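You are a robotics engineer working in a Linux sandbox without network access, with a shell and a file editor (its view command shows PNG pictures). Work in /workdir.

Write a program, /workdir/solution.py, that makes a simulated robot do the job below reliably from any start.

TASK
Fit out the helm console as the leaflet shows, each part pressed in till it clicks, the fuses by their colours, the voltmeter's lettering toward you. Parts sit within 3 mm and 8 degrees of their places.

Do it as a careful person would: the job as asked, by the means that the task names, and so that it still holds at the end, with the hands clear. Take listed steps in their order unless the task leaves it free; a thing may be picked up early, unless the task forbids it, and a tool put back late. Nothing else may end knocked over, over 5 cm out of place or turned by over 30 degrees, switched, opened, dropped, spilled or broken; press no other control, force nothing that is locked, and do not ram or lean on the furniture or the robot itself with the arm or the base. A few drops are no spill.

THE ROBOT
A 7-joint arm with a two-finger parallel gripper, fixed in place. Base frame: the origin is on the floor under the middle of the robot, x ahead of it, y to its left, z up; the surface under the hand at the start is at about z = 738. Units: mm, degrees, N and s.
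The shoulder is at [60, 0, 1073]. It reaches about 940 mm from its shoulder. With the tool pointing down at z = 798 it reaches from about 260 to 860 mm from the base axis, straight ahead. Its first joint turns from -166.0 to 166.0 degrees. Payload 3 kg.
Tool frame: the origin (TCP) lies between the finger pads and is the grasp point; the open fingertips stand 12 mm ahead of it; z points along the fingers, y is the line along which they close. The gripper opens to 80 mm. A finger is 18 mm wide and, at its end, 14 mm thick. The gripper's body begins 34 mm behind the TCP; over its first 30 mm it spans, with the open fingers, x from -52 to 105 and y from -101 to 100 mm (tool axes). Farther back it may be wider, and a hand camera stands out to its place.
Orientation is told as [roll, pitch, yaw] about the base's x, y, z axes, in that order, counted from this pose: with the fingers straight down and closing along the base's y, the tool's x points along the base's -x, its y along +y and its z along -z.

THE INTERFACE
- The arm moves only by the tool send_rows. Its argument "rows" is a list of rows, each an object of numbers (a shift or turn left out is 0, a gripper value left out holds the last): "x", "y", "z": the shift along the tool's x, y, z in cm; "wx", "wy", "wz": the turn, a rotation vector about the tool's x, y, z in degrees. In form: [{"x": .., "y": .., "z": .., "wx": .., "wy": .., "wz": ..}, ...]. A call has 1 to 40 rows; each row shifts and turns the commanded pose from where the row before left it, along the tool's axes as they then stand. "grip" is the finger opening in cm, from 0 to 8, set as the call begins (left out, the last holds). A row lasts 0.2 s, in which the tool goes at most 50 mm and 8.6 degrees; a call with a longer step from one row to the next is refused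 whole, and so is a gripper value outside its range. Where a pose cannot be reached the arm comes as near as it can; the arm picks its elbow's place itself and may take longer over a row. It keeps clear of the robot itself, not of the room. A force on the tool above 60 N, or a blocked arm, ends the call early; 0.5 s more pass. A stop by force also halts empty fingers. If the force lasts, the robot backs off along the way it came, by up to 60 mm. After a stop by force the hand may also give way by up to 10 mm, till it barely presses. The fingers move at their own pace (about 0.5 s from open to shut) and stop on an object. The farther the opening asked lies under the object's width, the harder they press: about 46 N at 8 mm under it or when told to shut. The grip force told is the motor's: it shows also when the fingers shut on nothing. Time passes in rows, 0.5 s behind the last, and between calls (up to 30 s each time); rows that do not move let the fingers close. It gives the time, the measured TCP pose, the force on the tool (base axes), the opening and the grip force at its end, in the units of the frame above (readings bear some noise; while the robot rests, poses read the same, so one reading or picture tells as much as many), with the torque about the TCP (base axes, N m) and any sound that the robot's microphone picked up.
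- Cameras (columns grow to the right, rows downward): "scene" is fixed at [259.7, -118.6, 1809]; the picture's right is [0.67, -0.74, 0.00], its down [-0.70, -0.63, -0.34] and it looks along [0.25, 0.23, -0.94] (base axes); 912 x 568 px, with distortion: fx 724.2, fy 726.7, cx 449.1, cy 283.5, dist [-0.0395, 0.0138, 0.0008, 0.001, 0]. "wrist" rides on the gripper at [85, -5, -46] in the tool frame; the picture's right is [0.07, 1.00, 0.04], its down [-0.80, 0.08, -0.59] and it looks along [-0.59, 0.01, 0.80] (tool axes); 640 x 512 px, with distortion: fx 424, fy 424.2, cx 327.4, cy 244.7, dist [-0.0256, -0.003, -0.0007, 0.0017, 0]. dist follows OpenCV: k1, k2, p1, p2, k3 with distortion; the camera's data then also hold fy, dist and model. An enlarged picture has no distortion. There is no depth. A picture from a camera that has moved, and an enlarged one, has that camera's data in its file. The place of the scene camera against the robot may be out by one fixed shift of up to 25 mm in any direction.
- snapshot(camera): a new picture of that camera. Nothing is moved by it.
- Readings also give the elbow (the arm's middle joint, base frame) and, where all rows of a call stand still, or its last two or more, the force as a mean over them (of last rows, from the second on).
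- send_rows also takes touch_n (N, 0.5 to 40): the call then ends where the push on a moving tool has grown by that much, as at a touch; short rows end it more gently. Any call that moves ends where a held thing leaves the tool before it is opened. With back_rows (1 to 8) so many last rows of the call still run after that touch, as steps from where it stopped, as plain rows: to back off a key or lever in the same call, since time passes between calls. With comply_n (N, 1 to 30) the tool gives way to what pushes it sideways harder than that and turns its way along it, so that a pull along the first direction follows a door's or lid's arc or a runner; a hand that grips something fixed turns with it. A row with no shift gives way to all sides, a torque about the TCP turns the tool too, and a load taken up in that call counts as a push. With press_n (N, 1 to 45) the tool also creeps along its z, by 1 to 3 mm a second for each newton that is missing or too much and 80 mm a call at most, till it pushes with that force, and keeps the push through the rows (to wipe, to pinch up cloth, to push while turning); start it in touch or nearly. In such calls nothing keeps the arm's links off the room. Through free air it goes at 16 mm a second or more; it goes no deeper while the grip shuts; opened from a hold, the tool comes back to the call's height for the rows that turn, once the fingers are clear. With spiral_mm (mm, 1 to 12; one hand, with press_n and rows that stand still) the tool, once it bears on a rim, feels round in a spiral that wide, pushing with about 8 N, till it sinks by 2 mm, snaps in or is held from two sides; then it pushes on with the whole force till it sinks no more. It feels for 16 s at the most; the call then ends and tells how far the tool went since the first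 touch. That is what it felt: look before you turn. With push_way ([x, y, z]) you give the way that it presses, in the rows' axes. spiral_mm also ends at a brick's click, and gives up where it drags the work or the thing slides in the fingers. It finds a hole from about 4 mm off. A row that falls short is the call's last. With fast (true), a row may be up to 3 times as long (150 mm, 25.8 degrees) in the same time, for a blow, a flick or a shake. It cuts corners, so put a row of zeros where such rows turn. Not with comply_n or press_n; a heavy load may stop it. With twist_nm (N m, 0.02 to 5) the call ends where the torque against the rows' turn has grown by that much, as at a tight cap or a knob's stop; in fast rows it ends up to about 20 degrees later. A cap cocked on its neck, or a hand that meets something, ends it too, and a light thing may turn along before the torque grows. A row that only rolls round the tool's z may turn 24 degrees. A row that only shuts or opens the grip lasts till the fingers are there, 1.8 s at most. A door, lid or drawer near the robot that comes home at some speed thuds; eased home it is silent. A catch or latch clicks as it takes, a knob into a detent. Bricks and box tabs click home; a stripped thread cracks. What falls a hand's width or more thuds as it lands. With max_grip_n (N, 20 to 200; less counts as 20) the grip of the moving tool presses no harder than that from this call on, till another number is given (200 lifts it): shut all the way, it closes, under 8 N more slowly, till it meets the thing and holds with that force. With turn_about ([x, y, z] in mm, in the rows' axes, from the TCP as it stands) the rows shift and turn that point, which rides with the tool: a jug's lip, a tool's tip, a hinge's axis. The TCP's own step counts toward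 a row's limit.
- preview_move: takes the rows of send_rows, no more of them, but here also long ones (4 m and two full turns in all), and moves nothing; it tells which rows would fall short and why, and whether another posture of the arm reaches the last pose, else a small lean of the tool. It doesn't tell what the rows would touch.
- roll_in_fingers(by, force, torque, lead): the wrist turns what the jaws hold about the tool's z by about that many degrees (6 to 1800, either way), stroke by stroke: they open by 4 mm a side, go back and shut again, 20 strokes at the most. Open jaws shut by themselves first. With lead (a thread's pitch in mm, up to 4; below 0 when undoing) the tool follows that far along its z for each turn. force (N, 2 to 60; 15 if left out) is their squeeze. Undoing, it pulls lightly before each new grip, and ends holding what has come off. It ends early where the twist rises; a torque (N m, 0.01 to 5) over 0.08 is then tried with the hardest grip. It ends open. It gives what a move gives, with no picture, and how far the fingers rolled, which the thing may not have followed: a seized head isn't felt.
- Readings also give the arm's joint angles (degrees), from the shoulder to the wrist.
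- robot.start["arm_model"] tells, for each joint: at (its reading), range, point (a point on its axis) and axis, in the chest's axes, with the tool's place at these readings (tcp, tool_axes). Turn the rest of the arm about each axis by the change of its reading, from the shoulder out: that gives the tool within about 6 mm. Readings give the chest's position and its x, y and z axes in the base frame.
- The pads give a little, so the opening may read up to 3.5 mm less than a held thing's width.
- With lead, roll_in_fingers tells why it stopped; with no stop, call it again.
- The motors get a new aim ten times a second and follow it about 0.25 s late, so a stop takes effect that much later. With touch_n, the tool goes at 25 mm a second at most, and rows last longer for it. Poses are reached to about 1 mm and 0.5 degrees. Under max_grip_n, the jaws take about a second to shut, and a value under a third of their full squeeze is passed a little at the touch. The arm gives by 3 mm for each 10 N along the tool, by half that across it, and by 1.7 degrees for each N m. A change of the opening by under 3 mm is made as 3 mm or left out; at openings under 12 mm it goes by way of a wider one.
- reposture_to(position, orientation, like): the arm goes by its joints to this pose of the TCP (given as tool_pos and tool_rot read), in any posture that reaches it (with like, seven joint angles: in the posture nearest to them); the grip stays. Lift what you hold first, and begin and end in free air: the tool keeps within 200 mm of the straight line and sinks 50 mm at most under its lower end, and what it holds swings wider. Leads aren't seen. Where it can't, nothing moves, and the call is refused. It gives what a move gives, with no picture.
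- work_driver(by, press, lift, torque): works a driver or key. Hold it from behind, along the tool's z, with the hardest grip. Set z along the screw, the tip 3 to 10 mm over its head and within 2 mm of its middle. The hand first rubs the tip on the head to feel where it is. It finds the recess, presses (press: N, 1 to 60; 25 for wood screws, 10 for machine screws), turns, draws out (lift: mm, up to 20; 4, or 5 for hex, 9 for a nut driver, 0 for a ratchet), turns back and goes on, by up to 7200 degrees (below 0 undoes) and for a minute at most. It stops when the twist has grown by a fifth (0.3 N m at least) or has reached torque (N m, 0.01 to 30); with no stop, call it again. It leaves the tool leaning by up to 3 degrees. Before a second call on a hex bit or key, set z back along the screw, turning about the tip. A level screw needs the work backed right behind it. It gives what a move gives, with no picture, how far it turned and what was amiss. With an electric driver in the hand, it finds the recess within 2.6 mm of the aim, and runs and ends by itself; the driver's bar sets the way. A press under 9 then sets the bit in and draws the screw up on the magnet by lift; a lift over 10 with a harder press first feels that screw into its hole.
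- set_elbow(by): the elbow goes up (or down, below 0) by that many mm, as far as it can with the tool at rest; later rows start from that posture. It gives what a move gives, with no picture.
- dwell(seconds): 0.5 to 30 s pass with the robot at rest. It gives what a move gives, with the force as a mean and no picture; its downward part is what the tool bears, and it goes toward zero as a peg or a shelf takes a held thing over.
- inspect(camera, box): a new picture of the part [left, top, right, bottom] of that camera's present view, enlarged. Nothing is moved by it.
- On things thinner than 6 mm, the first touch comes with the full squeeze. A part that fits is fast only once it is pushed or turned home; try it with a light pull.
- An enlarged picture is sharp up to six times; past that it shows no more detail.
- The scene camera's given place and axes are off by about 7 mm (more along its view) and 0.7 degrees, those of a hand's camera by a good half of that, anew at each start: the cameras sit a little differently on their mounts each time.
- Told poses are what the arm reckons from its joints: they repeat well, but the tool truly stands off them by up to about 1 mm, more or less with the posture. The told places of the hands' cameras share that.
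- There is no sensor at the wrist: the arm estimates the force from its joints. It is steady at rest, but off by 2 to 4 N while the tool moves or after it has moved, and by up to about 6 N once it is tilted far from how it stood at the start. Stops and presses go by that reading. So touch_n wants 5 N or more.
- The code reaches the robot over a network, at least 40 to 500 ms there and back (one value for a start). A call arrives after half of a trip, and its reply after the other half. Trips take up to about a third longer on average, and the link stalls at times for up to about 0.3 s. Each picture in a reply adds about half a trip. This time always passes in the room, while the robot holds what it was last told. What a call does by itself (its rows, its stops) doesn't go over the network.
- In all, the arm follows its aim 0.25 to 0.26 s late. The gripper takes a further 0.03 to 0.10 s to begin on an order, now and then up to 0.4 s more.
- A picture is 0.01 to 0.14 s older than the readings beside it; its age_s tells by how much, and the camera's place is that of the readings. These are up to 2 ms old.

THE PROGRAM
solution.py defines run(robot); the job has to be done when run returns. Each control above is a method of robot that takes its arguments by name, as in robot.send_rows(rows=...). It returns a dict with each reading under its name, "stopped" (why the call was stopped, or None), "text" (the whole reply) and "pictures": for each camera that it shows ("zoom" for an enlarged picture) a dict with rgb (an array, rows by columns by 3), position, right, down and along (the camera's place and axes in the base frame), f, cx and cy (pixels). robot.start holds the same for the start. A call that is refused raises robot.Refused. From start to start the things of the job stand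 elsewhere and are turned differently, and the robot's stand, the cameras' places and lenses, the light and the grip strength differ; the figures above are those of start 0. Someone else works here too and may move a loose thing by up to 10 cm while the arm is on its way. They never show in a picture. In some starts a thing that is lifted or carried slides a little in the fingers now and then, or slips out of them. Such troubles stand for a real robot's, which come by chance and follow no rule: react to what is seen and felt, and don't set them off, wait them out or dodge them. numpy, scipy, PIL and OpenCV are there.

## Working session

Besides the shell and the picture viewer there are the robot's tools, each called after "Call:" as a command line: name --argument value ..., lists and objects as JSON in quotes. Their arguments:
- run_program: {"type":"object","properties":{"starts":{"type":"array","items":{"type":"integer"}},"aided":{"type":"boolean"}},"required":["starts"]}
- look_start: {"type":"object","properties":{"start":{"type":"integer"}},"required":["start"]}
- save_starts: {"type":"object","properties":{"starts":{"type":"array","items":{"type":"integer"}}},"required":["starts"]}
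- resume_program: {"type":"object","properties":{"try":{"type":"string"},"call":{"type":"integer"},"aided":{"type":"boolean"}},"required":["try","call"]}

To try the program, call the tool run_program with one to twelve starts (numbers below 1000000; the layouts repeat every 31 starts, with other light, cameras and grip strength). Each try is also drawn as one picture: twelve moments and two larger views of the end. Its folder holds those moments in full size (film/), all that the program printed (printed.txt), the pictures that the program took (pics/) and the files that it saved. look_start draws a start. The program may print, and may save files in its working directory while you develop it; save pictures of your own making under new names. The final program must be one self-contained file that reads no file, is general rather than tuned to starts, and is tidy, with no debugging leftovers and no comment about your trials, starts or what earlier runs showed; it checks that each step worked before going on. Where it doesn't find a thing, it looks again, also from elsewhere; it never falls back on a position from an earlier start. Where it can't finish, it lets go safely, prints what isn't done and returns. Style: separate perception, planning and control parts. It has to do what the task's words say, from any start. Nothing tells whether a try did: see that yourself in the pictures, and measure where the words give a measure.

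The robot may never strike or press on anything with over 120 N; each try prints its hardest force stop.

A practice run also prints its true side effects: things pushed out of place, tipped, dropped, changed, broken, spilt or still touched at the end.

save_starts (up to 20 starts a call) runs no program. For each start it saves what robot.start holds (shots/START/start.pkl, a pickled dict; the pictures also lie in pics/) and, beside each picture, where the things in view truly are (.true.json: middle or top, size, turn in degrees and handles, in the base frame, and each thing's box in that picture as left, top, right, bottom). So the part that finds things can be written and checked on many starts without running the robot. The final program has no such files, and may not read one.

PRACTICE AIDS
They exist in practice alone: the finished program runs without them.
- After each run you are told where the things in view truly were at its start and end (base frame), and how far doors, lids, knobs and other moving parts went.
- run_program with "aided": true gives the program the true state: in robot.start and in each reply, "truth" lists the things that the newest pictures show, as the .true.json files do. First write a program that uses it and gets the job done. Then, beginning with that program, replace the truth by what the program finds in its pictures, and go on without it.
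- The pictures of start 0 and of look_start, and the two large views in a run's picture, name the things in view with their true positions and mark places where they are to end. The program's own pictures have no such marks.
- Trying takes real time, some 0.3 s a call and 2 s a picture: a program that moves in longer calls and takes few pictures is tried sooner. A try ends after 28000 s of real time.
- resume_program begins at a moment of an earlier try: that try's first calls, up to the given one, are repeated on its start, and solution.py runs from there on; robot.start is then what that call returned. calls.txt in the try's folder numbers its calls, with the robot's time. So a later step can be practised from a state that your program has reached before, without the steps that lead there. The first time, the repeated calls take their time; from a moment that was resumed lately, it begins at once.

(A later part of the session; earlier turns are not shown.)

```bash
cd /workdir && cat src/c_vision.py
```

```text
from b_kit import *  # BUILD-DROP


# ======================================================================================
# Perception: pictures, and fitting shapes to their edges
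# ======================================================================================

class View:
    """A picture without lens distortion, and the camera's pose corrected by its mount error."""

    def __init__(self, picture, mount=np.eye(4), blockers=()):
        axes = np.column_stack([picture[name] for name in ('right', 'down', 'along')])
        self.told = pose_of(Rotation.from_matrix(axes).as_matrix(), picture['position'])
        self.pose = self.told @ mount
        self.blockers = list(blockers)          # (shape, pose) of what may hide other things
        self.focal = np.array([picture['f'], picture.get('fy', picture['f'])])
        self.centre = np.array([picture['cx'], picture['cy']])
        self.rgb = np.ascontiguousarray(picture['rgb'], np.uint8)
        self.size = np.array(self.rgb.shape[1::-1])
        if picture.get('dist') is not None:
            lens = np.diag([*self.focal, 1])
            lens[:2, 2] = self.centre
            maps = cv2.initUndistortRectifyMap(lens, np.asarray(picture['dist'], float), None,
                                               lens, self.rgb.shape[1::-1], cv2.CV_32F)
            self.rgb = cv2.remap(self.rgb, *maps, cv2.INTER_CUBIC, borderMode=cv2.BORDER_REPLICATE)
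        self.smooth = cv2.GaussianBlur(self.rgb.astype(np.float32), (0, 0), 0.9)

    @property
    def eye(self):
        return self.pose[:3, 3]

    def project(self, points):
        local = apply(inverse(self.pose), points)
        return local[..., :2] / np.maximum(local[..., 2:], 1) * self.focal + self.centre

    def on_level(self, pixels, z):
        """Where the rays of these pixels meet the level z."""
        flat = (np.asarray(pixels, float) - self.centre) / self.focal
        rays = flat @ self.pose[:3, :2].T + self.pose[:3, 2]
        return self.eye + rays * (z - self.eye[2]) / np.minimum(rays[..., 2:], -1e-3)

    def pixels_per_mm(self, point):
        return self.focal[0] / max((point - self.eye) @ self.pose[:3, 2], 60)

    def shows(self, points):
        """Which points lie in the picture and behind none of its blockers."""
        pixels = self.project(points)
        shown = np.all((pixels > 3) & (pixels < self.size - 4), axis=-1)
        for shape, pose in self.blockers:
            back = inverse(pose)
            shown[shown] = ~shape.hides(apply(back, points[shown]), apply(back, self.eye))
        return shown

    def sample(self, pixels):
        """Colours at a grid (rows x columns x 2) of pixel places."""
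        return cv2.remap(self.smooth, pixels.astype(np.float32), None, cv2.INTER_LINEAR,
                         borderMode=cv2.BORDER_REPLICATE)

    def slopes(self, pixels, normals, reach):
        """Colour slope along each normal, at whole pixels from -reach - 1 to reach + 1."""
        grid = pixels[:, None] + normals[:, None] * np.arange(-reach - 2, reach + 3)[:, None]
        along = normals[:, None, ::-1] * (1, -1)
        profile = sum(self.sample(grid + k * along) for k in (-2, 0, 2)) / 3
        return np.linalg.norm(profile[:, 2:] - profile[:, :-2], axis=2) / 2


class EdgeMatch:
    """A shape's visible edge samples, each paired with the likeliest picture edge near it.

    offsets: how far off the picture's edge lies (mm); weights: how clear it is (0 to 1);
    ways: the shift of the sample in space that follows a unit offset.
    """

    def __init__(self, view, shape, pose, reach, count, scale=1.0):
        samples = shape.seen_edges(apply(inverse(pose), view.eye) / scale, count)
        points, directions = shape.edge_points(*samples)
        points, directions = apply(pose, points * scale), directions @ pose[:3, :3].T
        shown = view.shows(points)
        self.points, directions = points[shown], directions[shown]
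        self.share_shown = shown.mean() if len(shown) else 0.0
        self.offsets, self.weights, self.ways = np.zeros(0), np.zeros(0), np.zeros((0, 3))
        self.pixel = 1.0
        if not shown.any():
            return
        self.pixel = 1 / view.pixels_per_mm(self.points.mean(0))
        pixels = view.project(self.points)
        normals = unit(view.project(self.points + 0.1 * directions) - pixels)[:, ::-1] * (-1, 1)
        self.ways = self.pixel * 10 * np.column_stack(
            [np.sum((view.project(self.points + 0.1 * axis) - pixels) * normals, axis=1)
             for axis in (X, Y, Z)])
        span = max(2, int(round(reach / self.pixel)))
        slope = view.slopes(pixels, normals, span)
        before, at, after = slope[:, :-2], slope[:, 1:-1], slope[:, 2:]
        steps = np.arange(-span, span + 1)
        clearness = np.where((at >= before) & (at > after) & (at > 1.5), at / (at + 5), 0)
        best = np.arange(len(at)), (clearness * np.exp(-0.7 * (steps / span) ** 2)).argmax(1)
        curve = np.minimum(before[best] - 2 * at[best] + after[best], -1e-6)
        self.weights = clearness[best]
        fine = np.clip(0.5 * (before[best] - after[best]) / curve, -0.5, 0.5)
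        self.offsets = (steps[best[1]] + fine) * self.pixel

    def effects(self, pivot, axes):
        """Change of the offsets per mm of shift and degree of turn about the given axes."""
        levers = np.radians(np.cross(self.points - pivot, self.ways))
        return np.hstack([self.ways @ axes, levers @ axes])

    def agreement(self, tolerance):
        """The share of the samples that lie on a clear edge."""
        if not len(self.offsets):
            return 0.0
        near = np.exp(-0.5 * (self.offsets / max(tolerance, self.pixel)) ** 2)
        return float(np.mean(near * np.clip((self.weights - 0.25) / 0.25, 0, 1)))


def robust_step(effects, matches, reach, drift, spread):
    """The change of the unknowns that best explains the offsets, outliers aside."""
    offsets = np.hstack([m.offsets for m in matches])
    weights = np.hstack([m.weights for m in matches])
    noise = max(0.2 * reach, 0.4 * np.mean([m.pixel for m in matches]))
    step = np.zeros(len(drift))
    for width in (4, 3, 2, 1.5, 1, 1):
        trust = weights / (1 + ((offsets - effects @ step) / (width * noise)) ** 2) ** 2
        weighted = effects.T * trust / (3 * noise) ** 2
        step = np.linalg.solve(weighted @ effects + np.diag(spread ** -2.0),
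                               weighted @ offsets - drift / spread ** 2)
    return step


def fit_pose(view, shape, pose, spread, reaches, axes=np.eye(3), count=240, pivot=None):
    """Refines a pose on a picture's edges; gives it with its agreement (0 to 1).

    spread: how far the pose may be off along and about the axes; reaches: how far to look for
    edges in each round.
    """
    spread, drift = np.maximum(spread, 1e-3), np.zeros(6)
    pivot = apply(inverse(pose), pivot) if pivot is not None else shape.middle
    for reach in reaches:
        match, middle = EdgeMatch(view, shape, pose, reach, count), apply(pose, pivot)
        if len(match.offsets) < 8:
            return pose, 0.0
        step = robust_step(match.effects(middle, axes), [match], reach, drift, spread)
        drift += step
        pose = shift(middle) @ twist(np.hstack([axes @ step[:3], axes @ step[3:]])) \
            @ shift(-middle) @ pose
    return pose, EdgeMatch(view, shape, pose, 0.6, count).agreement(0.25)


class Plan:
    """A picture redrawn as seen from above, on a level rectangle about a frame's origin."""

    def __init__(self, view, frame, low, high, step):
        self.view, self.frame, self.low, self.step = view, frame, np.array(low, float), step
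        xs, ys = (np.arange(a, b, step) for a, b in zip(low, high))
        self.places = np.dstack(np.meshgrid(xs, ys))
        pixels = view.project(self.to_space(self.places))
        self.rgb = view.sample(pixels)
        self.seen = np.all((pixels > 2) & (pixels < view.size - 3), axis=-1)
        for shape, pose in view.blockers:
            self.seen &= ~self.outline(shape, pose)

    def to_space(self, places):
        return places @ self.frame[:3, :2].T + self.frame[:3, 3]

    def to_cells(self, points):
        """Where points in space appear in the plan, as (column, row)."""
        eye = self.view.eye
        drop = np.maximum(eye[2] - points[..., 2:], 5)
        level = eye + (points - eye) * (eye[2] - self.frame[2, 3]) / drop
        return (apply(inverse(self.frame), level)[..., :2] - self.low) / self.step

    def outline(self, shape, pose):
        """The cells that a shape covers."""
        mask = np.zeros(self.rgb.shape[:2], np.uint8)
        cells = np.clip(self.to_cells(apply(pose, shape.points)) * 4, -3e4, 3e4)
        ends = np.cumsum([len(solid) for solid in shape.solids])
        for corners in np.split(cells.round().astype(np.int32), ends)[:-1]:
            cv2.fillConvexPoly(mask, cv2.convexHull(corners), 1, shift=2)
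        return mask > 0


# ======================================================================================
# Perception: the console
# ======================================================================================

ROUGH_TABLE_Z = 738         # as the task gives it; the true height is measured


def console_pattern(scale, step):
    """The panel from above: light, with dark holes and blocks."""
    half = np.array(PANEL[:2]) / 2 - 2
    pattern = np.ones((2 * half[::-1]).astype(int), np.float32)
    for shade, rings in ((0.25, CONSOLE.solids[1:]), (0.0, CUT_OUTS)):
        for ring in rings:
            cv2.fillConvexPoly(pattern, cv2.convexHull((ring[:, :2] + half).astype(np.int32)), shade)
    return cv2.resize(pattern, None, fx=scale / step, fy=scale / step, interpolation=cv2.INTER_AREA)


def find_console(view, table_z):
    """Seeks the console in a picture; gives its pose and scale, or None."""
    step, half = 5.0, 450
    middle = view.on_level(view.centre, table_z + PANEL[2])
    plan = Plan(view, shift(middle), (-half, -half), (half + 1, half + 1), step / 2)
    grey = plan.rgb.mean(2)
    grey = cv2.GaussianBlur(np.where(plan.seen, grey, np.median(grey)), (0, 0), 1.2)[::2, ::2]
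    grey = grey + 2.0 * (np.indices(grey.shape).sum(0) % 2).astype(np.float32)
    patterns = {scale: console_pattern(scale, step) for scale in (0.88, 0.94, 1.0, 1.06, 1.12)}
    found = []
    for yaw in range(0, 360, 4):
        spin = cv2.getRotationMatrix2D((half / step, half / step), yaw, 1)
        turned = cv2.warpAffine(grey, spin, grey.shape, borderMode=cv2.BORDER_REFLECT)
        for scale, pattern in patterns.items():
            _, score, _, corner = cv2.minMaxLoc(
                cv2.matchTemplate(turned, pattern, cv2.TM_CCOEFF_NORMED))
            place = (corner + (np.array(pattern.shape[::-1]) - 1) / 2) * step - half
            found.append((score, shift(middle) @ turn(Z, yaw) @ shift(place, 0), scale))
    score, pose, scale = max(found, key=lambda f: f[0])
    if score < 0.45:
        return None
    pose, scale, _, agreement = calibrate([view], pose, scale, np.eye(4), (8, 6, 4, 3, 2))
    return (pose, scale) if agreement > 0.45 else None


def calibrate(views, pose, scale, mount, reaches):
    """Fits the console's pose and scale and the camera's mount error to several pictures."""
    spread = np.array([30, 30, 8, 0.05, 0.05, 10, 3, 3, 3, 0.4, 0.4, 0.4, 0.1])
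    drift = np.hstack([np.zeros(6), difference(np.eye(4), mount), 0])
    for reach in reaches:
        matches, effects = [], []
        for view in views:
            view.pose = view.told @ twist(drift[6:12])
            match = EdgeMatch(view, CONSOLE, pose, reach, 900, scale)
            growth = np.sum(match.ways * (match.points - pose[:3, 3]), axis=1) / scale
            effects.append(np.c_[match.effects(pose[:3, 3], np.eye(3)),
                                 -match.effects(view.eye, view.pose[:3, :3]), growth])
            matches.append(match)
        step = robust_step(np.vstack(effects), matches, reach, drift, spread)
        drift += step
        pose, scale = nudged(pose, step[:6]), scale + step[12]
    return pose, scale, twist(drift[6:12]), min(m.agreement(0.4) for m in matches)
```

```bash
cd /workdir && cat src/d_things.py
```

```text
from c_vision import *  # BUILD-DROP


# ======================================================================================
# Perception: the table and what lies on it
# ======================================================================================

def tint_and_light(rgb):
    logs = np.log(rgb + 8.0)
    return logs - logs.mean(-1, keepdims=True), logs.mean(-1)


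def grown(mask, *radii):
    """A mask grown (or shrunk, below 0) by each radius in turn."""
    mask = mask.astype(np.uint8)
    for radius in radii:
        size = 2 * int(round(abs(radius))) + 1
        kernel = cv2.getStructuringElement(cv2.MORPH_ELLIPSE, (size, size))
        mask = (cv2.dilate if radius > 0 else cv2.erode)(mask, kernel)
    return mask > 0


class Palette:
    """Tells colours apart, given how the grey panel and the table look in this light."""

    HUES = {'red': (2, -0.6, -1.4), 'yellow': (1.2, 0.8, -2), 'green': (-1.4, 1.9, -0.5),
            'blue': (-1, 0, 1)}

    def __init__(self, view, console, shape):
        plan = Plan(view, console, (-230, -170), (230, 170), 2)
        tint, light = tint_and_light(plan.rgb)
        covered = plan.outline(shape, console)
        panel = plan.seen & covered & (light > np.median(light[plan.seen & covered]))
        self.grey = np.median(tint[panel], axis=0)
        self.table = np.median(tint[plan.seen & ~covered], axis=0) - self.grey

    def _split(self, rgb):
        """Tint, its part along the table's tint, the size of its other part, and light."""
        tint, light = tint_and_light(rgb)
        tint = tint - self.grey
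        along = tint @ unit(self.table)
        return tint, along, np.linalg.norm(tint - along[..., None] * unit(self.table), axis=-1), light

    def bare(self, plan):
        """The cells of a plan that show the table, in light or in shade."""
        tint, along, across, light = self._split(cv2.GaussianBlur(plan.rgb, (0, 0), 0.5 / plan.step))
        usual = np.linalg.norm(self.table)
        bare = plan.seen & (along > 0.55 * usual) & (along < usual + 0.22) & (across < 0.13)
        looks = np.dstack([tint, light])
        window = (int(70 / plan.step),) * 2
        for _ in range(2):
            sure = grown(bare, -2 / plan.step)
            if not sure.any():
                return sure
            around = ((cv2.blur(looks * sure[..., None], window) + 0.02 * np.median(looks[sure], 0))
                      / (cv2.blur(1.0 * sure, window) + 0.02)[..., None])
            allowed = 0.025 + 0.25 * np.linalg.norm(around[..., :3], axis=2)
            bare = (plan.seen & (np.linalg.norm(tint - around[..., :3], axis=2) < allowed)
                    & (light > around[..., 3] - 0.65) & (light < around[..., 3] + 0.4))
        return bare

    def strength(self, rgb):
        """How far pixels are from every blend of grey and the table's tint."""
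        _, along, across, _ = self._split(rgb)
        beyond = np.maximum(-along, along - np.linalg.norm(self.table))
        return np.hypot(across, np.maximum(beyond, 0)) * (rgb.max(-1) > 55)

    def is_coloured(self, rgb, share):
        return len(rgb) > 0 and np.mean(self.strength(rgb) > 0.2) > share

    def colour(self, rgb):
        """The name of the strongest colour among some pixels."""
        strength = self.strength(rgb)
        hue = np.median(self._split(rgb[strength >= np.quantile(strength, 0.75)])[0], axis=0)
        return max(self.HUES, key=lambda name: unit(self.HUES[name]) @ hue)

    def paint(self, rgb, choices):
        """Which of its possible colours a part has, from pixels that show nothing else."""
        if len(choices) == 1 or not len(rgb):
            return choices[-1]
        if 'black' not in choices:
            return self.colour(rgb)
        return 'red' if np.mean(self._split(rgb)[0] @ (1, -1, 0) > 0.6) > 0.07 else 'black'


class Room:
    """The table's edges, the walls behind them and the leaflet, measured about the console."""

    WALL_GAP = 15

    def __init__(self, views, table, palette):
        plans = [Plan(view, table, (-800, -420), (700, 560), 2) for view in views]
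        bare = grown(np.any([palette.bare(plan) for plan in plans], axis=0), -4, 4)
        xs, ys = plans[0].places[0, :, 0], plans[0].places[:, 0, 1]
        self.table = table
        self.low = -np.array([self._edge(-xs[::-1], bare.mean(0)[::-1], 580),
                              self._edge(-ys[::-1], bare.mean(1)[::-1])])
        self.high = np.array([self._edge(xs, bare.mean(0)),
                              self._edge(ys, bare[:, np.abs(xs) > 280].mean(1))])
        walls = [block(400, 3000, -500, 1200, (self.high[0] + self.WALL_GAP + 200, 0)),
                 block(3000, 400, -500, 1200, (0, self.high[1] + 200)),
                 block(400, 3000, -500, 200, (self.low[0] - 200, 0))]
        leaflet, (width, height) = self._find_leaflet(views), LEAFLET_SIZE
        self.boxes = [box_around(wall, table) for wall in walls] + [
            box_around(block(width, 300, 0, height, (0, 149)), leaflet @ LEAFLET_LEAN, 3)]
        stand = [apply(LEAFLET_LEAN, block(width + 10, 8, -3, height + 4)),
                 rectangle(width + 10, 1, 0, (0, 0.6 * height))]
        self.blockers = [(Shape([np.vstack(stand)]), leaflet)]

    @staticmethod
    def _edge(places, share, beyond=180):
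        """The place where the share of bare table drops most."""
        drop = -ndimage.gaussian_filter1d(share, 2, order=1)
        return places[np.where(places > beyond, drop, -1).argmax()]

    def _find_leaflet(self, views):
        view = max(views, key=lambda v: v.pose[:3, 2] @ self.table[:3, 1])
        fits = [fit_pose(view, LEAFLET, self.table @ shift(x, y, 0), (30, 30, 0, 0, 0, 10),
                         (20, 14, 10, 7, 5, 3, 2))
                for x in range(-200, 201, 25) for y in range(140, int(self.high[1]) - 130, 30)]
        return max(fits, key=lambda fit: fit[1])[0]

    def holds(self, points, margin):
        """Which points are over the table, at least margin from its edges."""
        places = apply(inverse(self.table), points)[..., :2]
        return np.all((places > self.low + margin) & (places < self.high - margin), axis=-1)


def blobs(plan, palette):
    """Masks of the things that stand out from the table; mere shade has no sharp edge."""
    cell = 1 / plan.step
    other = grown(plan.seen & ~palette.bare(plan), 1.5 * cell, -1.5 * cell)
    labels, count = ndimage.label(grown(ndimage.binary_fill_holes(other), -cell, cell))
    logs = np.log(plan.rgb + 8)
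    jump = cv2.morphologyEx(logs, cv2.MORPH_GRADIENT, np.ones((2 * round(cell) + 1,) * 2)).max(2)
    sharp = (jump > 0.17) & grown(plan.seen, -3 * cell)
    areas = np.bincount(labels.ravel(), minlength=count + 1) * plan.step ** 2
    edges = np.bincount(labels[sharp], minlength=count + 1) * plan.step ** 2
    return [labels == k for k in range(1, count + 1) if areas[k] > 60 and edges[k] > 25]


SURE = 1.5      # a thing with this score needs no second look


@dataclass(eq=False)
class Thing:
    """Something on the table or on the console; kind is None if it is not of the kit."""
    kind: Kind
    shape: Shape
    pose: np.ndarray
    colour: str = None
    score: float = 0.0      # how well its shape fitted, up to 2
    holder: 'Thing' = None
    sight: float = 0.0      # how good the picture was in which it was examined

    @property
    def middle(self):
        return apply(self.pose, self.shape.middle)


def overlap(a, b):
    return np.count_nonzero(a & b) / max(np.count_nonzero(a | b), 1)


def centroid(mask):
    moments = cv2.moments(mask.view(np.uint8))
    return np.array([moments['m10'], moments['m01']]) / max(moments['m00'], 1)


def likely_poses(plan, mask, kind):
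    """The resting poses in which a kind of part would best cover a blob: (overlap, pose)."""
    middle, area = centroid(mask), np.count_nonzero(mask)
    found = []
    for rest in kind.rests:
        period = 360 if abs(rest[2, 2]) < 0.99 else 360 // (kind.spins or 360)
        place, tried = plan.low + middle * plan.step, []
        for yaw in range(0, period, 5 if kind.shape.radius > 50 else 12):
            for _ in range(3 if not tried else 2):
                pose = plan.frame @ shift(place, 0) @ turn(Z, yaw) @ rest
                covered = plan.outline(kind.shape, pose) & plan.seen
                place = place + (middle - centroid(covered)) * plan.step * covered.any()
            tried.append((overlap(covered, mask), pose))
            if not 0.45 < np.count_nonzero(covered) / area < 3:
                break
        found += [now for before, now, after
                  in zip(tried[-1:] + tried, tried, tried[1:] + tried[:1])
                  if now[0] >= max(before[0], after[0]) - 0.01]
    return sorted(found, key=lambda f: -f[0])


ON_TABLE = np.array([6, 6, 0.05, 0.05, 0.05, 15])


def fit_on_table(view, shape, pose):
    """Refines the place and the turn of a thing that rests on the table."""
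    if shape.radius < 50:
        return fit_pose(view, shape, pose, ON_TABLE, (3, 2, 1.2, 0.7), count=180)
    pose = fit_pose(view, shape, pose, ON_TABLE, (7, 5, 3))[0]
    fits = [fit_pose(view, shape, pose @ shift(slide, 0, 0), ON_TABLE, (4, 2, 1.2, 0.7))
            for slide in (0, -6, 6, -12, 12, -18, 18)]      # long sides tell nothing of the ends
    return max(fits, key=lambda fit: fit[1])


def fit_in_hand(view, shape, pose, tool):
    """Refines the pose of a held part, which can only slide and turn between the pads."""
    return fit_pose(view, shape, pose, (0.7, 0.4, 0.7, 0.5, 1.5, 0.5), (2, 1.2, 0.7, 0.5),
                    tool[:3, :3], 500, tool[:3, 3])


def identify(plan, mask, palette, kinds):
    """The part of the kit that best explains a blob, or None."""
    coloured, hue = palette.is_coloured(plan.rgb[mask], 0.12), palette.colour(plan.rgb[mask])
    guesses = []
    for kind in kinds:
        plain = any(colour not in palette.HUES for colour in kind.colours)
        suits = hue in kind.colours if coloured else plain
        if plain or hue in kind.colours:
            doubt = 0.25 * (not suits) - 0.1 * ('clear' in kind.colours)
            guesses += [(cover - doubt, doubt, kind, pose)
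                        for cover, pose in likely_poses(plan, mask, kind)[:24]]
    best, least = None, max([0.75] + [guess[0] for guess in guesses]) - 0.25
    for promise, doubt, kind, pose in sorted(guesses, key=lambda guess: -guess[0]):
        if promise > least + (0.15 if best and best.score > 1.6 else 0):
            pose, agreement = fit_on_table(plan.view, kind.shape, pose)
            outline = plan.outline(kind.shape, pose)
            hidden = 1 - overlap(outline, outline & plan.seen)
            doubt += 0.6 * hidden + (0.3 if 'clear' in kind.colours else 0.1) * (pose[2, 2] < -0.9)
            score = agreement + overlap(outline & plan.seen, mask) - doubt
            if score > (best.score if best else 1.25):
                colour = palette.paint(plan.rgb[grown(outline & plan.seen, -2)], kind.colours)
                best = Thing(kind, kind.shape, pose, colour, score)
    return best


def fuses_in_card(view, card, palette, kind, scale):
    """The fuses that stand in the slots of their card."""
    for slot in CARD_SLOTS:
        pose = (shift(card.middle) @ turn(Z, heading(card.pose[:3, 0]))
                @ shift(np.array(slot) * scale - card.shape.middle))
        plan = Plan(view, pose, (-25, -25), (25, 25), 0.5)
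        rgb = plan.rgb[plan.outline(Shape(kind.shape.solids[:2]), pose) & plan.seen]
        if palette.is_coloured(rgb, 0.25):
            yield Thing(kind, kind.shape, pose, palette.colour(rgb), SURE, card)


class Bench:
    """What is known of the console, the room and the things on the table."""

    def __init__(self, console, scale, views):
        self.console, self.scale, self.shape = console, scale, CONSOLE.scaled(scale)
        self.feet = FEET.scaled(scale)
        self.kinds = {kind.name: kind.scaled(scale) for kind in KINDS}
        self.table = console @ shift(0, 0, -PANEL[2] * scale)
        self.palette = Palette(views[0], console, self.shape)
        self.room = Room(views, self.table, self.palette)
        self.loose, self.fitted = [], []
        marks = apply(console, scale * np.mean(COLOUR_MARKS, axis=1))
        seen = np.array([view.shows(marks) for view in views])
        rgb = np.vstack([view.sample(view.project(marks)[None]) for view in views])
        colours = [self.palette.colour(rgb[seen[:, k], k]) for k in range(len(marks))]
        self.steps = leaflet_steps(self.kinds, scale, colours)

    @property
    def table_z(self):
        return self.table[2, 3]

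    def fixtures(self):
        """Shape and pose of all that stands fixed on the table."""
        return ([(self.shape, self.console), (self.feet, self.console)] + self.room.blockers
                + [(thing.shape, thing.pose) for thing in self.fitted])

    def table_plan(self, view, middle, radius, step):
        """A plan of the open table about a point."""
        view.blockers += self.fixtures()
        plan = Plan(view, shift(middle[:2], self.table_z), (-radius,) * 2, (radius,) * 2, step)
        plan.seen = grown(plan.seen & self.room.holds(plan.to_space(plan.places), 3), -1.5 / step)
        return plan

    def update(self, view, enlarge):
        """Forgets the things that a picture shows to be gone, and adds those that are new.

        enlarge(point, radius) gives an enlarged picture from the same place.
        """
        reach = 1.15 * (view.eye[2] - self.table_z)
        ahead = (view.on_level(view.centre, self.table_z) - view.eye) * (1, 1, 0)
        middle = view.eye + unit(ahead) * min(np.linalg.norm(ahead), reach / 2)
        plan = self.table_plan(view, middle, min(260, reach), 1)
        plan.seen &= np.linalg.norm((plan.to_space(plan.places) - view.eye)[..., :2], axis=2) < reach
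        plan.seen[[0, -1]] = plan.seen[:, [0, -1]] = False
        masks = blobs(plan, self.palette)
        taken = np.any(masks + [~plan.seen], axis=0)
        known = np.zeros_like(taken)
        for thing in list(self.loose):
            outline = plan.outline(thing.shape, thing.pose)
            if not outline.any():
                continue
            inside = not (outline[[0, -1]].any() or outline[:, [0, -1]].any())
            doubtful = inside and taken[outline].mean() < (0.7 if thing.kind else 0.1)
            if doubtful and not (thing.kind and self.confirm(thing, enlarge)):
                self.loose.remove(thing)
            elif thing.score >= SURE or thing.sight > 0.87 * self._sight(plan, outline):
                known |= outline
        for mask in masks:
            if np.count_nonzero(grown(mask & ~grown(known, 4), -2, 2)) > max(50, 0.2 * mask.sum()):
                self._examine(plan, mask, enlarge)

    def confirm(self, thing, enlarge):
        """Looks closely at a known thing; tells whether it is there, and corrects its pose."""
        view = enlarge(thing.middle, thing.shape.radius + 6)
        view.blockers += self.fixtures() + [(t.shape, t.pose) for t in [thing.holder] if t]
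        pose, agreement = fit_on_table(view, thing.shape, thing.pose)
        if agreement > 0.5:
            thing.pose = pose
        return agreement > 0.5

    @staticmethod
    def _sight(plan, mask):
        """How well a blob is seen: the nearer, the steeper and the less hidden, the better."""
        point = plan.to_space(plan.places[mask].mean(0))
        rim = grown(np.pad(mask, 5), 5) & ~np.pad(mask, 5)
        openness = max(0, np.pad(plan.seen, 5)[rim].mean() - 0.5) * 2
        return plan.view.pixels_per_mm(point) * unit(plan.view.eye - point)[2] ** 2 * openness

    def _examine(self, plan, mask, enlarge):
        places, sight = plan.places[mask].astype(np.float32), self._sight(plan, mask)
        middle, radius = cv2.minEnclosingCircle(places)
        middle, found = plan.to_space(np.array(middle)), []
        if sight and radius < 110:
            view = enlarge(middle, radius + 14)
            found = self.recognise(view, middle, radius + 14)
            if found and view.shows(apply(found[0].pose, found[0].shape.points)).mean() < 0.9:
                found[0].score, sight = min(found[0].score, SURE - 0.05), 0.6 * sight
        if not found:
            at, size, yaw = cv2.minAreaRect(places)
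            found = [Thing(None, Shape([block(*np.add(size, 1), 0, min(max(size), 45))]),
                           plan.frame @ shift(at, 0) @ turn(Z, yaw))]
        for thing in found:
            thing.sight = sight
            self.add(thing)

    def recognise(self, view, middle, radius):
        """The things of the kit that an enlarged picture shows at a point."""
        plan = self.table_plan(view, middle, radius, max(0.5, radius / 90))
        inner = np.linalg.norm(plan.places, axis=2) < radius - 14
        mask = max(blobs(plan, self.palette), key=lambda m: np.sum(m & inner), default=None)
        thing = mask is not None and identify(plan, mask, self.palette, self.kinds.values())
        if not thing:
            return []
        if thing.kind.name == 'fuse card' and abs(thing.pose[2, 2]) > 0.9:
            return [thing, *fuses_in_card(view, thing, self.palette, self.kinds['fuse'], self.scale)]
        return [thing]

    def add(self, thing):
        """Enters a thing in place of what was thought to be there."""
        def clashes(a, b):
            place = apply(inverse(a.pose), (*b.middle[:2], a.middle[2]))
            return np.all((place > a.shape.low - 2) & (place < a.shape.high + 2))

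        rivals = [other for other in self.loose if other is not thing.holder
                  and (clashes(thing, other) or clashes(other, thing))]
        if thing.kind or not any(other.kind for other in rivals):
            self.loose = [other for other in self.loose if other not in rivals] + [thing]

    def parts_for(self, seat):
        parts = [t for t in self.loose if t.kind is seat.kind and t.colour == seat.colour]
        return sorted(parts, key=lambda t: -min(t.score, SURE))
```

```bash
cd /workdir && cat src/e_planning.py src/f_grasps.py
```

```text
from d_things import *  # BUILD-DROP


# ======================================================================================
# Planning: the robot's body, what is in its way, and its postures
# ======================================================================================

TOOL_DOWN = pose_of(np.diag([-1.0, 1.0, -1.0]))
FINGERTIP, FULL_GAP = 12.0, 80.0
PAD = np.array([(-9, -6), (9, -6), (9, FINGERTIP), (-9, FINGERTIP)])     # its corners' x and z


def skin(front, back, spacing):
    """Points on the front and the sides of a body between two rectangles."""
    sizes = [np.linalg.norm(d) for d in (back[1] - back[0], back[3] - back[0], back[0] - front[0])]
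    u, v, w = np.meshgrid(*(np.linspace(0, 1, int(s / spacing) + 2) for s in sizes))
    outer = (u % 1 == 0) | (v % 1 == 0) | (w == 0)
    u, v, w = u[outer, None], v[outer, None], w[outer, None]
    ends = [r[0] + u * (r[1] - r[0]) + v * (r[3] - r[0]) for r in (front, back)]
    return ends[0] + w * (ends[1] - ends[0])


def finger_ends(gap):
    return [(rectangle(18, 14, FINGERTIP, (0, side * (gap / 2 + 7))),
             rectangle(21, 26, -34, (0, side * (gap / 2 + 13)))) for side in (-1, 1)]


@functools.lru_cache(maxsize=None)
def finger_points(gap):
    return np.vstack([skin(*ends, 5) for ends in finger_ends(gap)])


def finger_shape(gap):
    """The fingers as they hide things from the hand's camera."""
    fingers = [np.vstack(ends) for ends in finger_ends(gap)]
    return Shape([f + 1.2 * np.sign(f - f.mean(0)) for f in fingers])


HAND_POINTS = np.vstack([
    skin(rectangle(39, 196, -34), rectangle(63, 206, -92), 11),
    skin(rectangle(21, 36, -44.5, (-41.5, 0)), rectangle(21, 36, -81, (-41.5, 0)), 9),
    apply(shift(84.3, 0, -55.3) @ turn(Y, -34),
          skin(rectangle(25, 25, 0), rectangle(25, 25, -25), 7))])


class Obstacles:
    """Boxes above a table."""

    def __init__(self, table_z, boxes):
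        self.table_z = table_z
        self.backs = np.array([inverse(pose) for pose, _ in boxes]).reshape(-1, 4, 4)
        self.halves = np.array([half for _, half in boxes]).reshape(-1, 3)

    def _distances(self, points, which):
        backs = self.backs[which]
        local = points @ backs[:, :3, :3].transpose(0, 2, 1) + backs[:, None, :3, 3]
        beyond = np.abs(local) - self.halves[which, None]
        return np.linalg.norm(np.maximum(beyond, 0), axis=2) + np.minimum(beyond.max(2), 0)

    def gap(self, points, radii=0.0, cap=30.0):
        """The least distance of points or balls from the boxes, up to cap."""
        middle = points.mean(0, keepdims=True)
        span = np.max(np.linalg.norm(points - middle, axis=1) + radii)
        near = self._distances(middle, slice(None))[:, 0] < span + cap
        return (self._distances(points, near) - radii).min(initial=cap)

    def hand_gap(self, tool, opening):
        """The hand's distance from the boxes; only the fingers may touch the table."""
        body, fingers = apply(tool, HAND_POINTS), apply(tool, finger_points(round(opening)))
        if min(body[:, 2].min() - 1, fingers[:, 2].min() + 0.5) < self.table_z:
            return -1.0
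        return min(self.gap(fingers), self.gap(body))

    @classmethod
    def of(cls, bench, without=None, also=()):
        """All that stands on the bench and around it."""
        fixed = [(bench.shape, bench.console), (bench.feet, bench.console)]
        things = [(t.shape, t.pose) for t in (*bench.loose, *bench.fitted, *also) if t is not without]
        return cls(bench.table_z, bench.room.boxes + [
            box_around(solid, pose) for shape, pose in fixed + things for solid in shape.solids])


class ArmModel:
    """The arm's kinematics and springiness, and balls that cover its links."""

    JOINT_GIVE = np.array([0.45] * 4 + [1.7] * 3) * 1e-6      # radians per N mm
    TOOL_GIVE = np.array([0.17, 0.17, 0.32])                  # mm per N

    def __init__(self, start):
        model = start['arm_model']
        chest = pose_of(np.array(start['chest axes']).T, start['chest position'])
        self.zero = np.array(model['at'])
        self.low, self.high = np.array(model['range']).T
        self.points = apply(chest, model['point'])
        self.axes = unit(model['axis']) @ chest[:3, :3].T
        self.tool = reading_pose(start)
        self.shoulder = self.points[0]
        self.crosses = np.cross(np.eye(3), self.axes[:, None])
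        (_, shoulder, upper, elbow, wrist, _, flange), axes = self.points, self.axes
        balls = [(2, shoulder + k * (upper - shoulder), 70) for k in (0.6, 1.0)]
        balls += [(2, elbow + k * axes[3], 68) for k in (-55, 55)]
        balls += [(3, wrist - k * axes[4], 64) for k in (384, 310, 235)]
        balls += [(4, wrist - back * axes[4] + out * axes[5], radius) for back, out, radius
                  in ((190, 45, 55), (130, 80, 42), (65, 85, 44), (0, 75, 57), (0, 0, 57))]
        balls += [(5, flange - k * axes[6], 53) for k in (75, 110, 145)]
        balls += [(6, apply(self.tool, at), radius) for at, radius
                  in (((0, 0, -135), 47), ((-43, -43, -122), 28), ((0, 85, -110), 22))]
        self.links, self.centres, self.radii = (np.array(column) for column in zip(*balls))

    def frames(self, joints):
        """The links' motions since the start, for rows of joint angles: (rows, 7, 4, 4)."""
        a = np.radians(np.atleast_2d(joints) - self.zero)[..., None, None]
        frames = np.tile(np.eye(4), a.shape)
        frames[..., :3, :3] += (np.sin(a) * self.crosses
                                + (1 - np.cos(a)) * (self.crosses @ self.crosses))
        frames[..., :3, 3] = self.points - (frames[..., :3, :3] @ self.points[..., None])[..., 0]
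        for k in range(1, 7):
            frames[:, k] = frames[:, k - 1] @ frames[:, k]
        return frames

    def tool_poses(self, joints):
        return self.frames(joints)[:, 6] @ self.tool

    def balls(self, joints):
        frames = self.frames(joints)[:, self.links]
        return (frames[..., :3, :3] @ self.centres[..., None])[..., 0] + frames[..., :3, 3]

    def effects(self, frames):
        """The tool's shift and turn for a radian of each joint: (rows, 7, 6)."""
        axes = (frames[..., :3, :3] @ self.axes[..., None])[..., 0]
        points = (frames[..., :3, :3] @ self.points[..., None])[..., 0] + frames[..., :3, 3]
        return np.dstack([np.cross(axes, (frames[:, 6:] @ self.tool)[..., :3, 3] - points), axes])

    def give(self, joints, way):
        """How the tool shifts and turns for each newton that pushes it along a way."""
        frames = self.frames(joints)
        effects, axes = self.effects(frames)[0], (frames[0, 6] @ self.tool)[:3, :3]
        six = (effects[:, :3] @ way * self.JOINT_GIVE) @ effects
        return np.hstack([six[:3] + axes @ (way @ axes * self.TOOL_GIVE), np.degrees(six[3:])])

    def solve(self, tool, seeds):
        """Joint angles near each seed that give a tool pose; only valid rows are returned."""
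        joints = np.array(seeds, float, ndmin=2)
        ease = np.array([1, 1, 0.05, 1, 1, 1, 4])
        for _ in range(30):
            frames = self.frames(joints)
            now = frames[:, 6] @ self.tool
            spin = Rotation.from_matrix(tool[:3, :3] @ now[:, :3, :3].transpose(0, 2, 1))
            error = np.hstack([(tool[:3, 3] - now[:, :3, 3]) / 300, spin.as_rotvec()])
            reached = np.linalg.norm(error, axis=1) < 1e-3
            if reached.all():
                break
            effect = self.effects(frames) / (300, 300, 300, 1, 1, 1)
            eased = effect * ease[:, None]
            step = np.degrees(eased @ np.linalg.solve(
                effect.transpose(0, 2, 1) @ eased + 1e-3 * np.eye(6), error[..., None]))[..., 0]
            joints += step / np.maximum(1, np.abs(step[:, :6]).max(1, keepdims=True) / 20)
            joints[:, 3] = np.maximum(joints[:, 3], 33)         # short of the stretched elbow
        joints = (joints - self.low + 10) % 360 + self.low - 10
        return joints[reached & np.all((joints > self.low + 4) & (joints < self.high - 4), axis=1)]

    def strain(self, joints):
        """How awkward postures are: near their limits, stretched or twisted."""
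        joints = np.atleast_2d(joints)
        room = np.minimum(joints - self.low, self.high - joints)
        return (np.sum(np.maximum(0, 1 - room / 18) ** 2, axis=1) * 3
                + np.maximum(0, (60 - joints[:, 3]) / 18) ** 2
                + (joints[:, 2] / 50) ** 2 + (joints[:, 4] / 110) ** 4)

    def postures(self, tool):
        """The elbow-up postures for a tool pose, easiest first."""
        bearing = heading(apply(tool, (0, 0, -200)) - self.shoulder)
        joints = self.solve(tool, [(bearing - 0.8 * swivel, 30, swivel, 105, roll, 45, -45)
                                   for swivel in (0, -25, 25, -50, 50) for roll in (-40, 40)])
        joints = joints[(joints[:, 1] > -35) & (np.abs(joints[:, 2]) < 70)
                        & (np.abs(joints[:, 4]) < 140)]
        return joints[np.argsort(self.strain(joints))]


def reading_pose(reading):
    spin = Rotation.from_euler('xyz', reading['tool_rot'], degrees=True).as_matrix()
    return pose_of(spin, reading['tool_pos']) @ TOOL_DOWN


class Motion:
    """Finds postures and routes that keep the arm off the obstacles."""

    ARM_MARGIN = 10

    def __init__(self, model, obstacles):
        self.model, self.obstacles = model, obstacles

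    def arm_is_clear(self, joints):
        centres, radii = self.model.balls(joints)[0], self.model.radii
        forearm = self.model.links > 3
        from_column = np.linalg.norm((centres - self.model.shoulder)[:, :2], axis=1) - radii
        return (self.obstacles.gap(centres, radii) > self.ARM_MARGIN
                and np.min(centres[:, 2] - radii) > self.obstacles.table_z + self.ARM_MARGIN
                and from_column[forearm].min() > 130)

    def follow(self, joints, tool):
        """The posture that a short straight move to a tool pose leads to, or None."""
        found = self.model.solve(tool, joints)
        if len(found) and np.abs(found[0] - joints).max() < 50 and self.arm_is_clear(found[0]):
            return found[0]
        return None

    def posture(self, tool, offset=(0, 0, 0)):
        """A clear posture at an offset from a tool pose, from which the arm can go on to it.

        Gives the posture and its strain, or None.
        """
        for joints in self.model.postures(tool):
            if self.arm_is_clear(joints):
                above = self.follow(joints, shift(offset) @ tool)
                if above is not None:
                    return above, self.model.strain([joints, above]).max()
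        return None

    def leg_is_clear(self, start, end, opening, load):
        steps = np.linspace(start, end, int(np.abs(end - start).max() / 2.5) + 3)
        hand = np.vstack([HAND_POINTS[::3], finger_points(round(opening))[::5], load])
        gaps = []
        for joints, tool in zip(steps, self.model.tool_poses(steps)):
            points = apply(tool, hand)
            arm = self.obstacles.gap(self.model.balls(joints)[0], self.model.radii)
            gaps.append(min(self.obstacles.gap(points), arm + 8,
                            points[:, 2].min() - self.obstacles.table_z))
        return min(gaps) >= min(16, gaps[0] - 0.5, max(gaps[-1] - 0.5, 1))

    def route(self, start, goal, opening, load=np.zeros((0, 3))):
        """Postures to pass through on the way to the goal, or None; load is in tool axes."""
        def raised(joints, height):
            tool = self.model.tool_poses(joints)[0]
            outward = (tool[:3, 3] - self.model.shoulder) * (1, 1, 0)
            back = unit(outward) * height * np.clip((np.linalg.norm(outward) - 500) / 400, 0, 0.7)
            for offset in (height * Z - back, height * Z):
                found = self.follow(joints, shift(offset) @ tool)
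                if found is not None and self.leg_is_clear(joints, found, opening, load):
                    return found
            return joints

        ups, downs = [start], [goal]
        for _ in range(8):
            middle = (ups[-1] + downs[-1]) / 2
            folded = np.array([middle[0], 0, 0, 110, 0, 70, middle[6]])
            roomy = self.obstacles.hand_gap(self.model.tool_poses(folded)[0], opening) > 20
            for via in [[]] + [[folded]] * int(len(ups) > 3 and roomy and self.arm_is_clear(folded)):
                stops = [ups[-1], *via, downs[-1]]
                if all(self.leg_is_clear(a, b, opening, load) for a, b in zip(stops, stops[1:])):
                    return self.shortened(ups + via + downs[::-1], opening, load)
            ups.append(raised(ups[-1], 45))
            downs.append(raised(downs[-1], 45))
        return None

    def shortened(self, stops, opening, load):
        route, at = [], 0
        while at < len(stops) - 1:
            at = next(k for k in range(len(stops) - 1, at, -1) if k == at + 1
                      or self.leg_is_clear(stops[at], stops[k], opening, load))
            route.append(stops[at])
        return route

    def viewpoints(self, camera, target, distance, lean=Z, spin=0.0):
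        """Postures from which the hand's camera faces a target, best first.

        The camera is wanted in the direction lean from the target, and turned by spin from the
        arm's own plane.
        """
        bearing = heading(target - self.model.shoulder)
        options = []
        for tilt, side, yaw in itertools.product((0, 10, 20, 30, 42), (0, -50, 50), (0, -35, 35)):
            way = apply(turn(apply(turn(Z, bearing + side), Y), -tilt), unit(lean))
            right = unit(np.cross(way, apply(turn(Z, bearing + spin + yaw), X)))
            eye = pose_of(np.column_stack([right, np.cross(right, way), -way]),
                          target + distance * way)
            if tilt or not side:
                options.append((tilt + abs(side) / 12 + abs(yaw) / 4, eye @ inverse(camera)))
        for _, tool in sorted(options, key=lambda option: option[0]):
            found = self.obstacles.hand_gap(tool, FULL_GAP) > 20 and self.posture(tool)
            if found and found[1] < 2:
                yield found[0]
from e_planning import *  # BUILD-DROP


# ======================================================================================
# Planning: grasps, and carrying a part to its seat or to a better place
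# ======================================================================================

LEANS = (0, 10, 20, 28, 34, 40, 45, 49, 52, 55, 58)
PICK_HOVER, PLACE_HOVER = 65, 60


@dataclass(eq=False)
class Grasp:
    tool: np.ndarray        # the tool's pose in the part's frame
    width: float
    cost: float
    on_table: bool          # the part is so thin that the fingertips have to feel for the table


@dataclass(eq=False)
class Stop:
    """One end of a carry: the part's pose there, and the posture from which the hand goes in."""
    pose: np.ndarray
    posture: np.ndarray
    opening: float
    cost: float
    proud: float = 0.0      # how far above that pose the hand has to let go


@dataclass(eq=False)
class Carry:
    thing: Thing
    grasp: Grasp
    pick: Stop
    place: Stop
    to_seat: bool


def way_out(tool):
    """The direction from which the hand comes to a part: between the vertical and its own axis."""
    return unit(Z - tool[:3, 2])


def lean_cost(lean):
    return abs(lean) / 50 + (lean / 55) ** 2


def held_face(kind, axis, solid):
    """The points of what the fingers hold, its width, and how low and high they may reach."""
    shape = kind.shape
    if solid is None:
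        foot = shape.points[shape.points[:, 2] < shape.low[2] + 0.1]
        return foot * (1, 1, 0) + shape.middle * Z, np.ptp(shape.points[:, 2]), -np.inf, np.inf
    face = shape.solids[solid]
    width, level = np.ptp(face[:, axis]), face[:, 2].mean()
    wider = [s[:, 2] for s in shape.solids if np.ptp(s[:, axis]) > width + 2]
    return (face, width, max((z.max() + 1 for z in wider if z.mean() < level), default=-np.inf),
            min((z.min() - 1 for z in wider if z.mean() > level), default=np.inf))


def grasps(kind, up, height, to_fit):
    """The ways to take a part whose origin lies at a height above its support, best first.

    up: the vertical in the part's frame; to_fit: whether its lower end has to stay free.
    """
    thin = np.ptp(kind.shape.points @ up) < 8
    spins = range(0, 180, 15) if not kind.spins and abs(up[2]) > 0.9 else [0]
    found = []
    for rank, (axis, solid) in enumerate(kind.holds):
        face, width, floor, ceiling = held_face(kind, axis, solid)
        if abs(up[axis]) > 0.2 or (to_fit and solid is None):
            continue
        floor = max(floor, kind.finger_floor) if to_fit else floor
        middle, closing = (face.min(0) + face.max(0)) / 2, np.eye(3)[axis]
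        pads = np.array([(x, 0, z) for x in (-9, 9) for z in (-12, FINGERTIP)])
        for side, lean in itertools.product((1, -1), {*LEANS, *np.negative(LEANS)}):
            along = apply(turn(closing, lean), unit(closing * up[axis] - up))
            axes = np.column_stack([np.cross(side * closing, along), side * closing, along])
            lowest = min(np.min(finger_points(round(width) + 8) @ axes.T @ up) - (0 if thin else 2),
                         np.min(HAND_POINTS @ axes.T @ up) - (1.1 if thin else 3.5))
            levels = pads @ axes[2]
            limits = [(up, -height - lowest), (Z, floor - levels.min()), (-Z, levels.max() - ceiling)]
            for aside in (0, -6, 6) if abs(lean) <= 20 and not to_fit else (0,):
                place = middle - 3 * along + aside * axes[:, 0]
                for normal, least in limits * 3:
                    slide = normal - closing * normal[axis]
                    place = place + slide * max(0, least - normal @ place) / max(slide @ slide, 0.1)
                outline = cv2.convexHull(((face - place) @ axes[:, ::2]).astype(np.float32))
                area = cv2.intersectConvexConvex(outline, PAD.astype(np.float32))[0]
                share = area / min(cv2.contourArea(outline), 200)
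                if share > 0.25 and all(normal @ place > least - 0.1 for normal, least in limits):
                    cost = (lean_cost(lean) + 2 * max(0, 0.8 - share) + 0.1 * rank + abs(aside) / 8
                            + (solid is None) * (2 if thin else 0.5))
                    found += [Grasp(turn(Z, spin) @ pose_of(axes, place), width, cost, thin)
                              for spin in spins]
    return sorted(found, key=lambda grasp: grasp.cost)


class CarryPlanner:
    """Plans the next carry of one part: to its seat if it can be, else to a better place."""

    def __init__(self, model, bench, thing, seat, also=()):
        self.bench, self.thing, self.seat, self.kind = bench, thing, seat, thing.kind
        self.obstacles = Obstacles.of(bench, thing, also)
        self.motion = Motion(model, self.obstacles)
        self.seated = {}

    def grasps_at(self, pose, to_fit, holder=None):
        support = apply(holder.pose, holder.shape.points)[:, 2].max() if holder else self.bench.table_z
        return grasps(self.kind, pose[2, :3], pose[2, 3] - support, to_fit)

    def on_table(self, pose, grasp):
        """The stop for taking the part from a pose on the table, or leaving it there; or None."""
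        tool = pose @ grasp.tool
        for spare in (12, 7):
            opening, gap = grasp.width + spare, np.inf
            for back in np.linspace(0, PICK_HOVER, 6):
                gap = min(gap, self.obstacles.hand_gap(shift(back * way_out(tool)) @ tool, opening))
                if gap < 1.5:
                    break
            if gap > 5 or (gap > 1.5 and spare == 7):
                found = self.motion.posture(tool, PICK_HOVER * way_out(tool))
                return found and Stop(pose, found[0], opening, found[1] + max(0, 10 - gap) / 4)
        return None

    def at_seat(self, grasp):
        """The stop for fitting the part in a grasp, or None."""
        if grasp not in self.seated:
            stops, opening = [], grasp.width + 6
            for twin in self.kind.twins():
                pose = self.bench.console @ shift(self.seat.place) @ twin
                for proud in np.linspace(0, 0.6 * self.kind.entry, 9):
                    tool = shift(0, 0, proud) @ pose @ grasp.tool
                    if all(self.obstacles.hand_gap(shift(0, 0, up) @ tool, opening) > margin
                           for up, margin in ((0, 0.6 if grasp.on_table else 1), (12, 2))):
                        found = self.motion.posture(tool, (PLACE_HOVER - proud) * Z)
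                        if found:
                            cost = (found[1] + 0.5 * (proud > 0) + 2 * proud / self.kind.entry
                                    + lean_cost(angle_between(tool[:3, 2], -Z)))
                            stops.append(Stop(pose, found[0], opening, cost, proud))
                        break
            self.seated[grasp] = min(stops, key=lambda stop: stop.cost, default=None)
        return self.seated[grasp]

    def straight_to_seat(self, pose, options, limit):
        """The best carry from a pose to the seat with one of some grasps, if under a cost."""
        best = None
        for grasp in options:
            pick = grasp.cost < limit and self.on_table(pose, grasp)
            place = pick and grasp.cost + pick.cost < limit and self.at_seat(grasp)
            if place and grasp.cost + pick.cost + place.cost < limit:
                best = Carry(self.thing, grasp, pick, place, True)
                limit = grasp.cost + pick.cost + place.cost - 0.25
        return best

    def free_spots(self):
        """Places on the table with room around them, within easy reach, best first."""
        room, spots = self.bench.room, []
        for x, y in itertools.product(*(np.arange(a + 60, b - 60, 25)
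                                        for a, b in zip(room.low, room.high))):
            spot = apply(self.bench.table, (x, y, 0))
            space = self.obstacles.gap(spot[None] + 2 * Z, cap=140) - self.kind.shape.radius
            reach = np.linalg.norm((spot - self.motion.model.shoulder)[:2])
            if space > 15 and 330 < reach < 680:
                detour = np.linalg.norm(spot - self.thing.middle)
                spots.append((0.2 * abs(reach - 480) + 0.06 * detour - space, spot))
        chosen = []
        for _, spot in sorted(spots, key=lambda s: s[0]):
            if all(np.linalg.norm(spot - other) > 60 for other in chosen):
                chosen.append(spot)
        return chosen[:10]

    def picks(self):
        """The grasps in which the part can be lifted from where it lies, with their stops."""
        options = self.grasps_at(self.thing.pose, False, self.thing.holder)
        return ((grasp, stop) for grasp in options if (stop := self.on_table(self.thing.pose, grasp)))

    def to_better_place(self):
        """A carry that leaves the part where, and lying how, it is easier to fit."""
        kind, picks, options = self.kind, list(self.picks()), []
        open_table = Obstacles(0, [])
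        for rest in kind.rests if kind.stands else kind.rests[1:]:
            onward = grasps(kind, rest[2, :3], rest[2, 3], True)
            onward = list(itertools.islice(filter(self.at_seat, onward), 6))
            toll = min((g.cost + self.at_seat(g).cost for g in onward), default=20)
            for twin, (grasp, pick) in itertools.product((0, 180)[:kind.spins or 2], picks):
                lying = rest @ turn(Z, twin)
                tool = lying @ grasp.tool
                if abs(tool[2, 1]) < 0.2 and open_table.hand_gap(tool, grasp.width + 8) > 0:
                    cost = grasp.cost + pick.cost + toll + lean_cost(angle_between(tool[:3, 2], -Z))
                    options.append((cost, grasp, pick, lying, onward, toll))
        spots = self.free_spots()
        for slack in (1, 4):
            for _, grasp, pick, lying, onward, toll in sorted(options, key=lambda o: o[0])[:12]:
                for spot, yaw in itertools.product(spots, range(0, 360, 20)):
                    pose = shift(spot) @ turn(Z, yaw) @ lying
                    place = self.on_table(pose, grasp)
                    if place and place.cost < slack and (
                            not onward or self.straight_to_seat(pose, onward, toll + slack)):
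                        return Carry(self.thing, grasp, pick, place, False)
        return None

    def plan(self):
        options = self.grasps_at(self.thing.pose, True, self.thing.holder)
        direct = self.straight_to_seat(self.thing.pose, options, np.inf)
        if direct and direct.pick.cost < 2.5:
            return direct
        staged = self.to_better_place()
        return staged if staged and not (direct and direct.pick.cost < staged.pick.cost + 1) else direct
```

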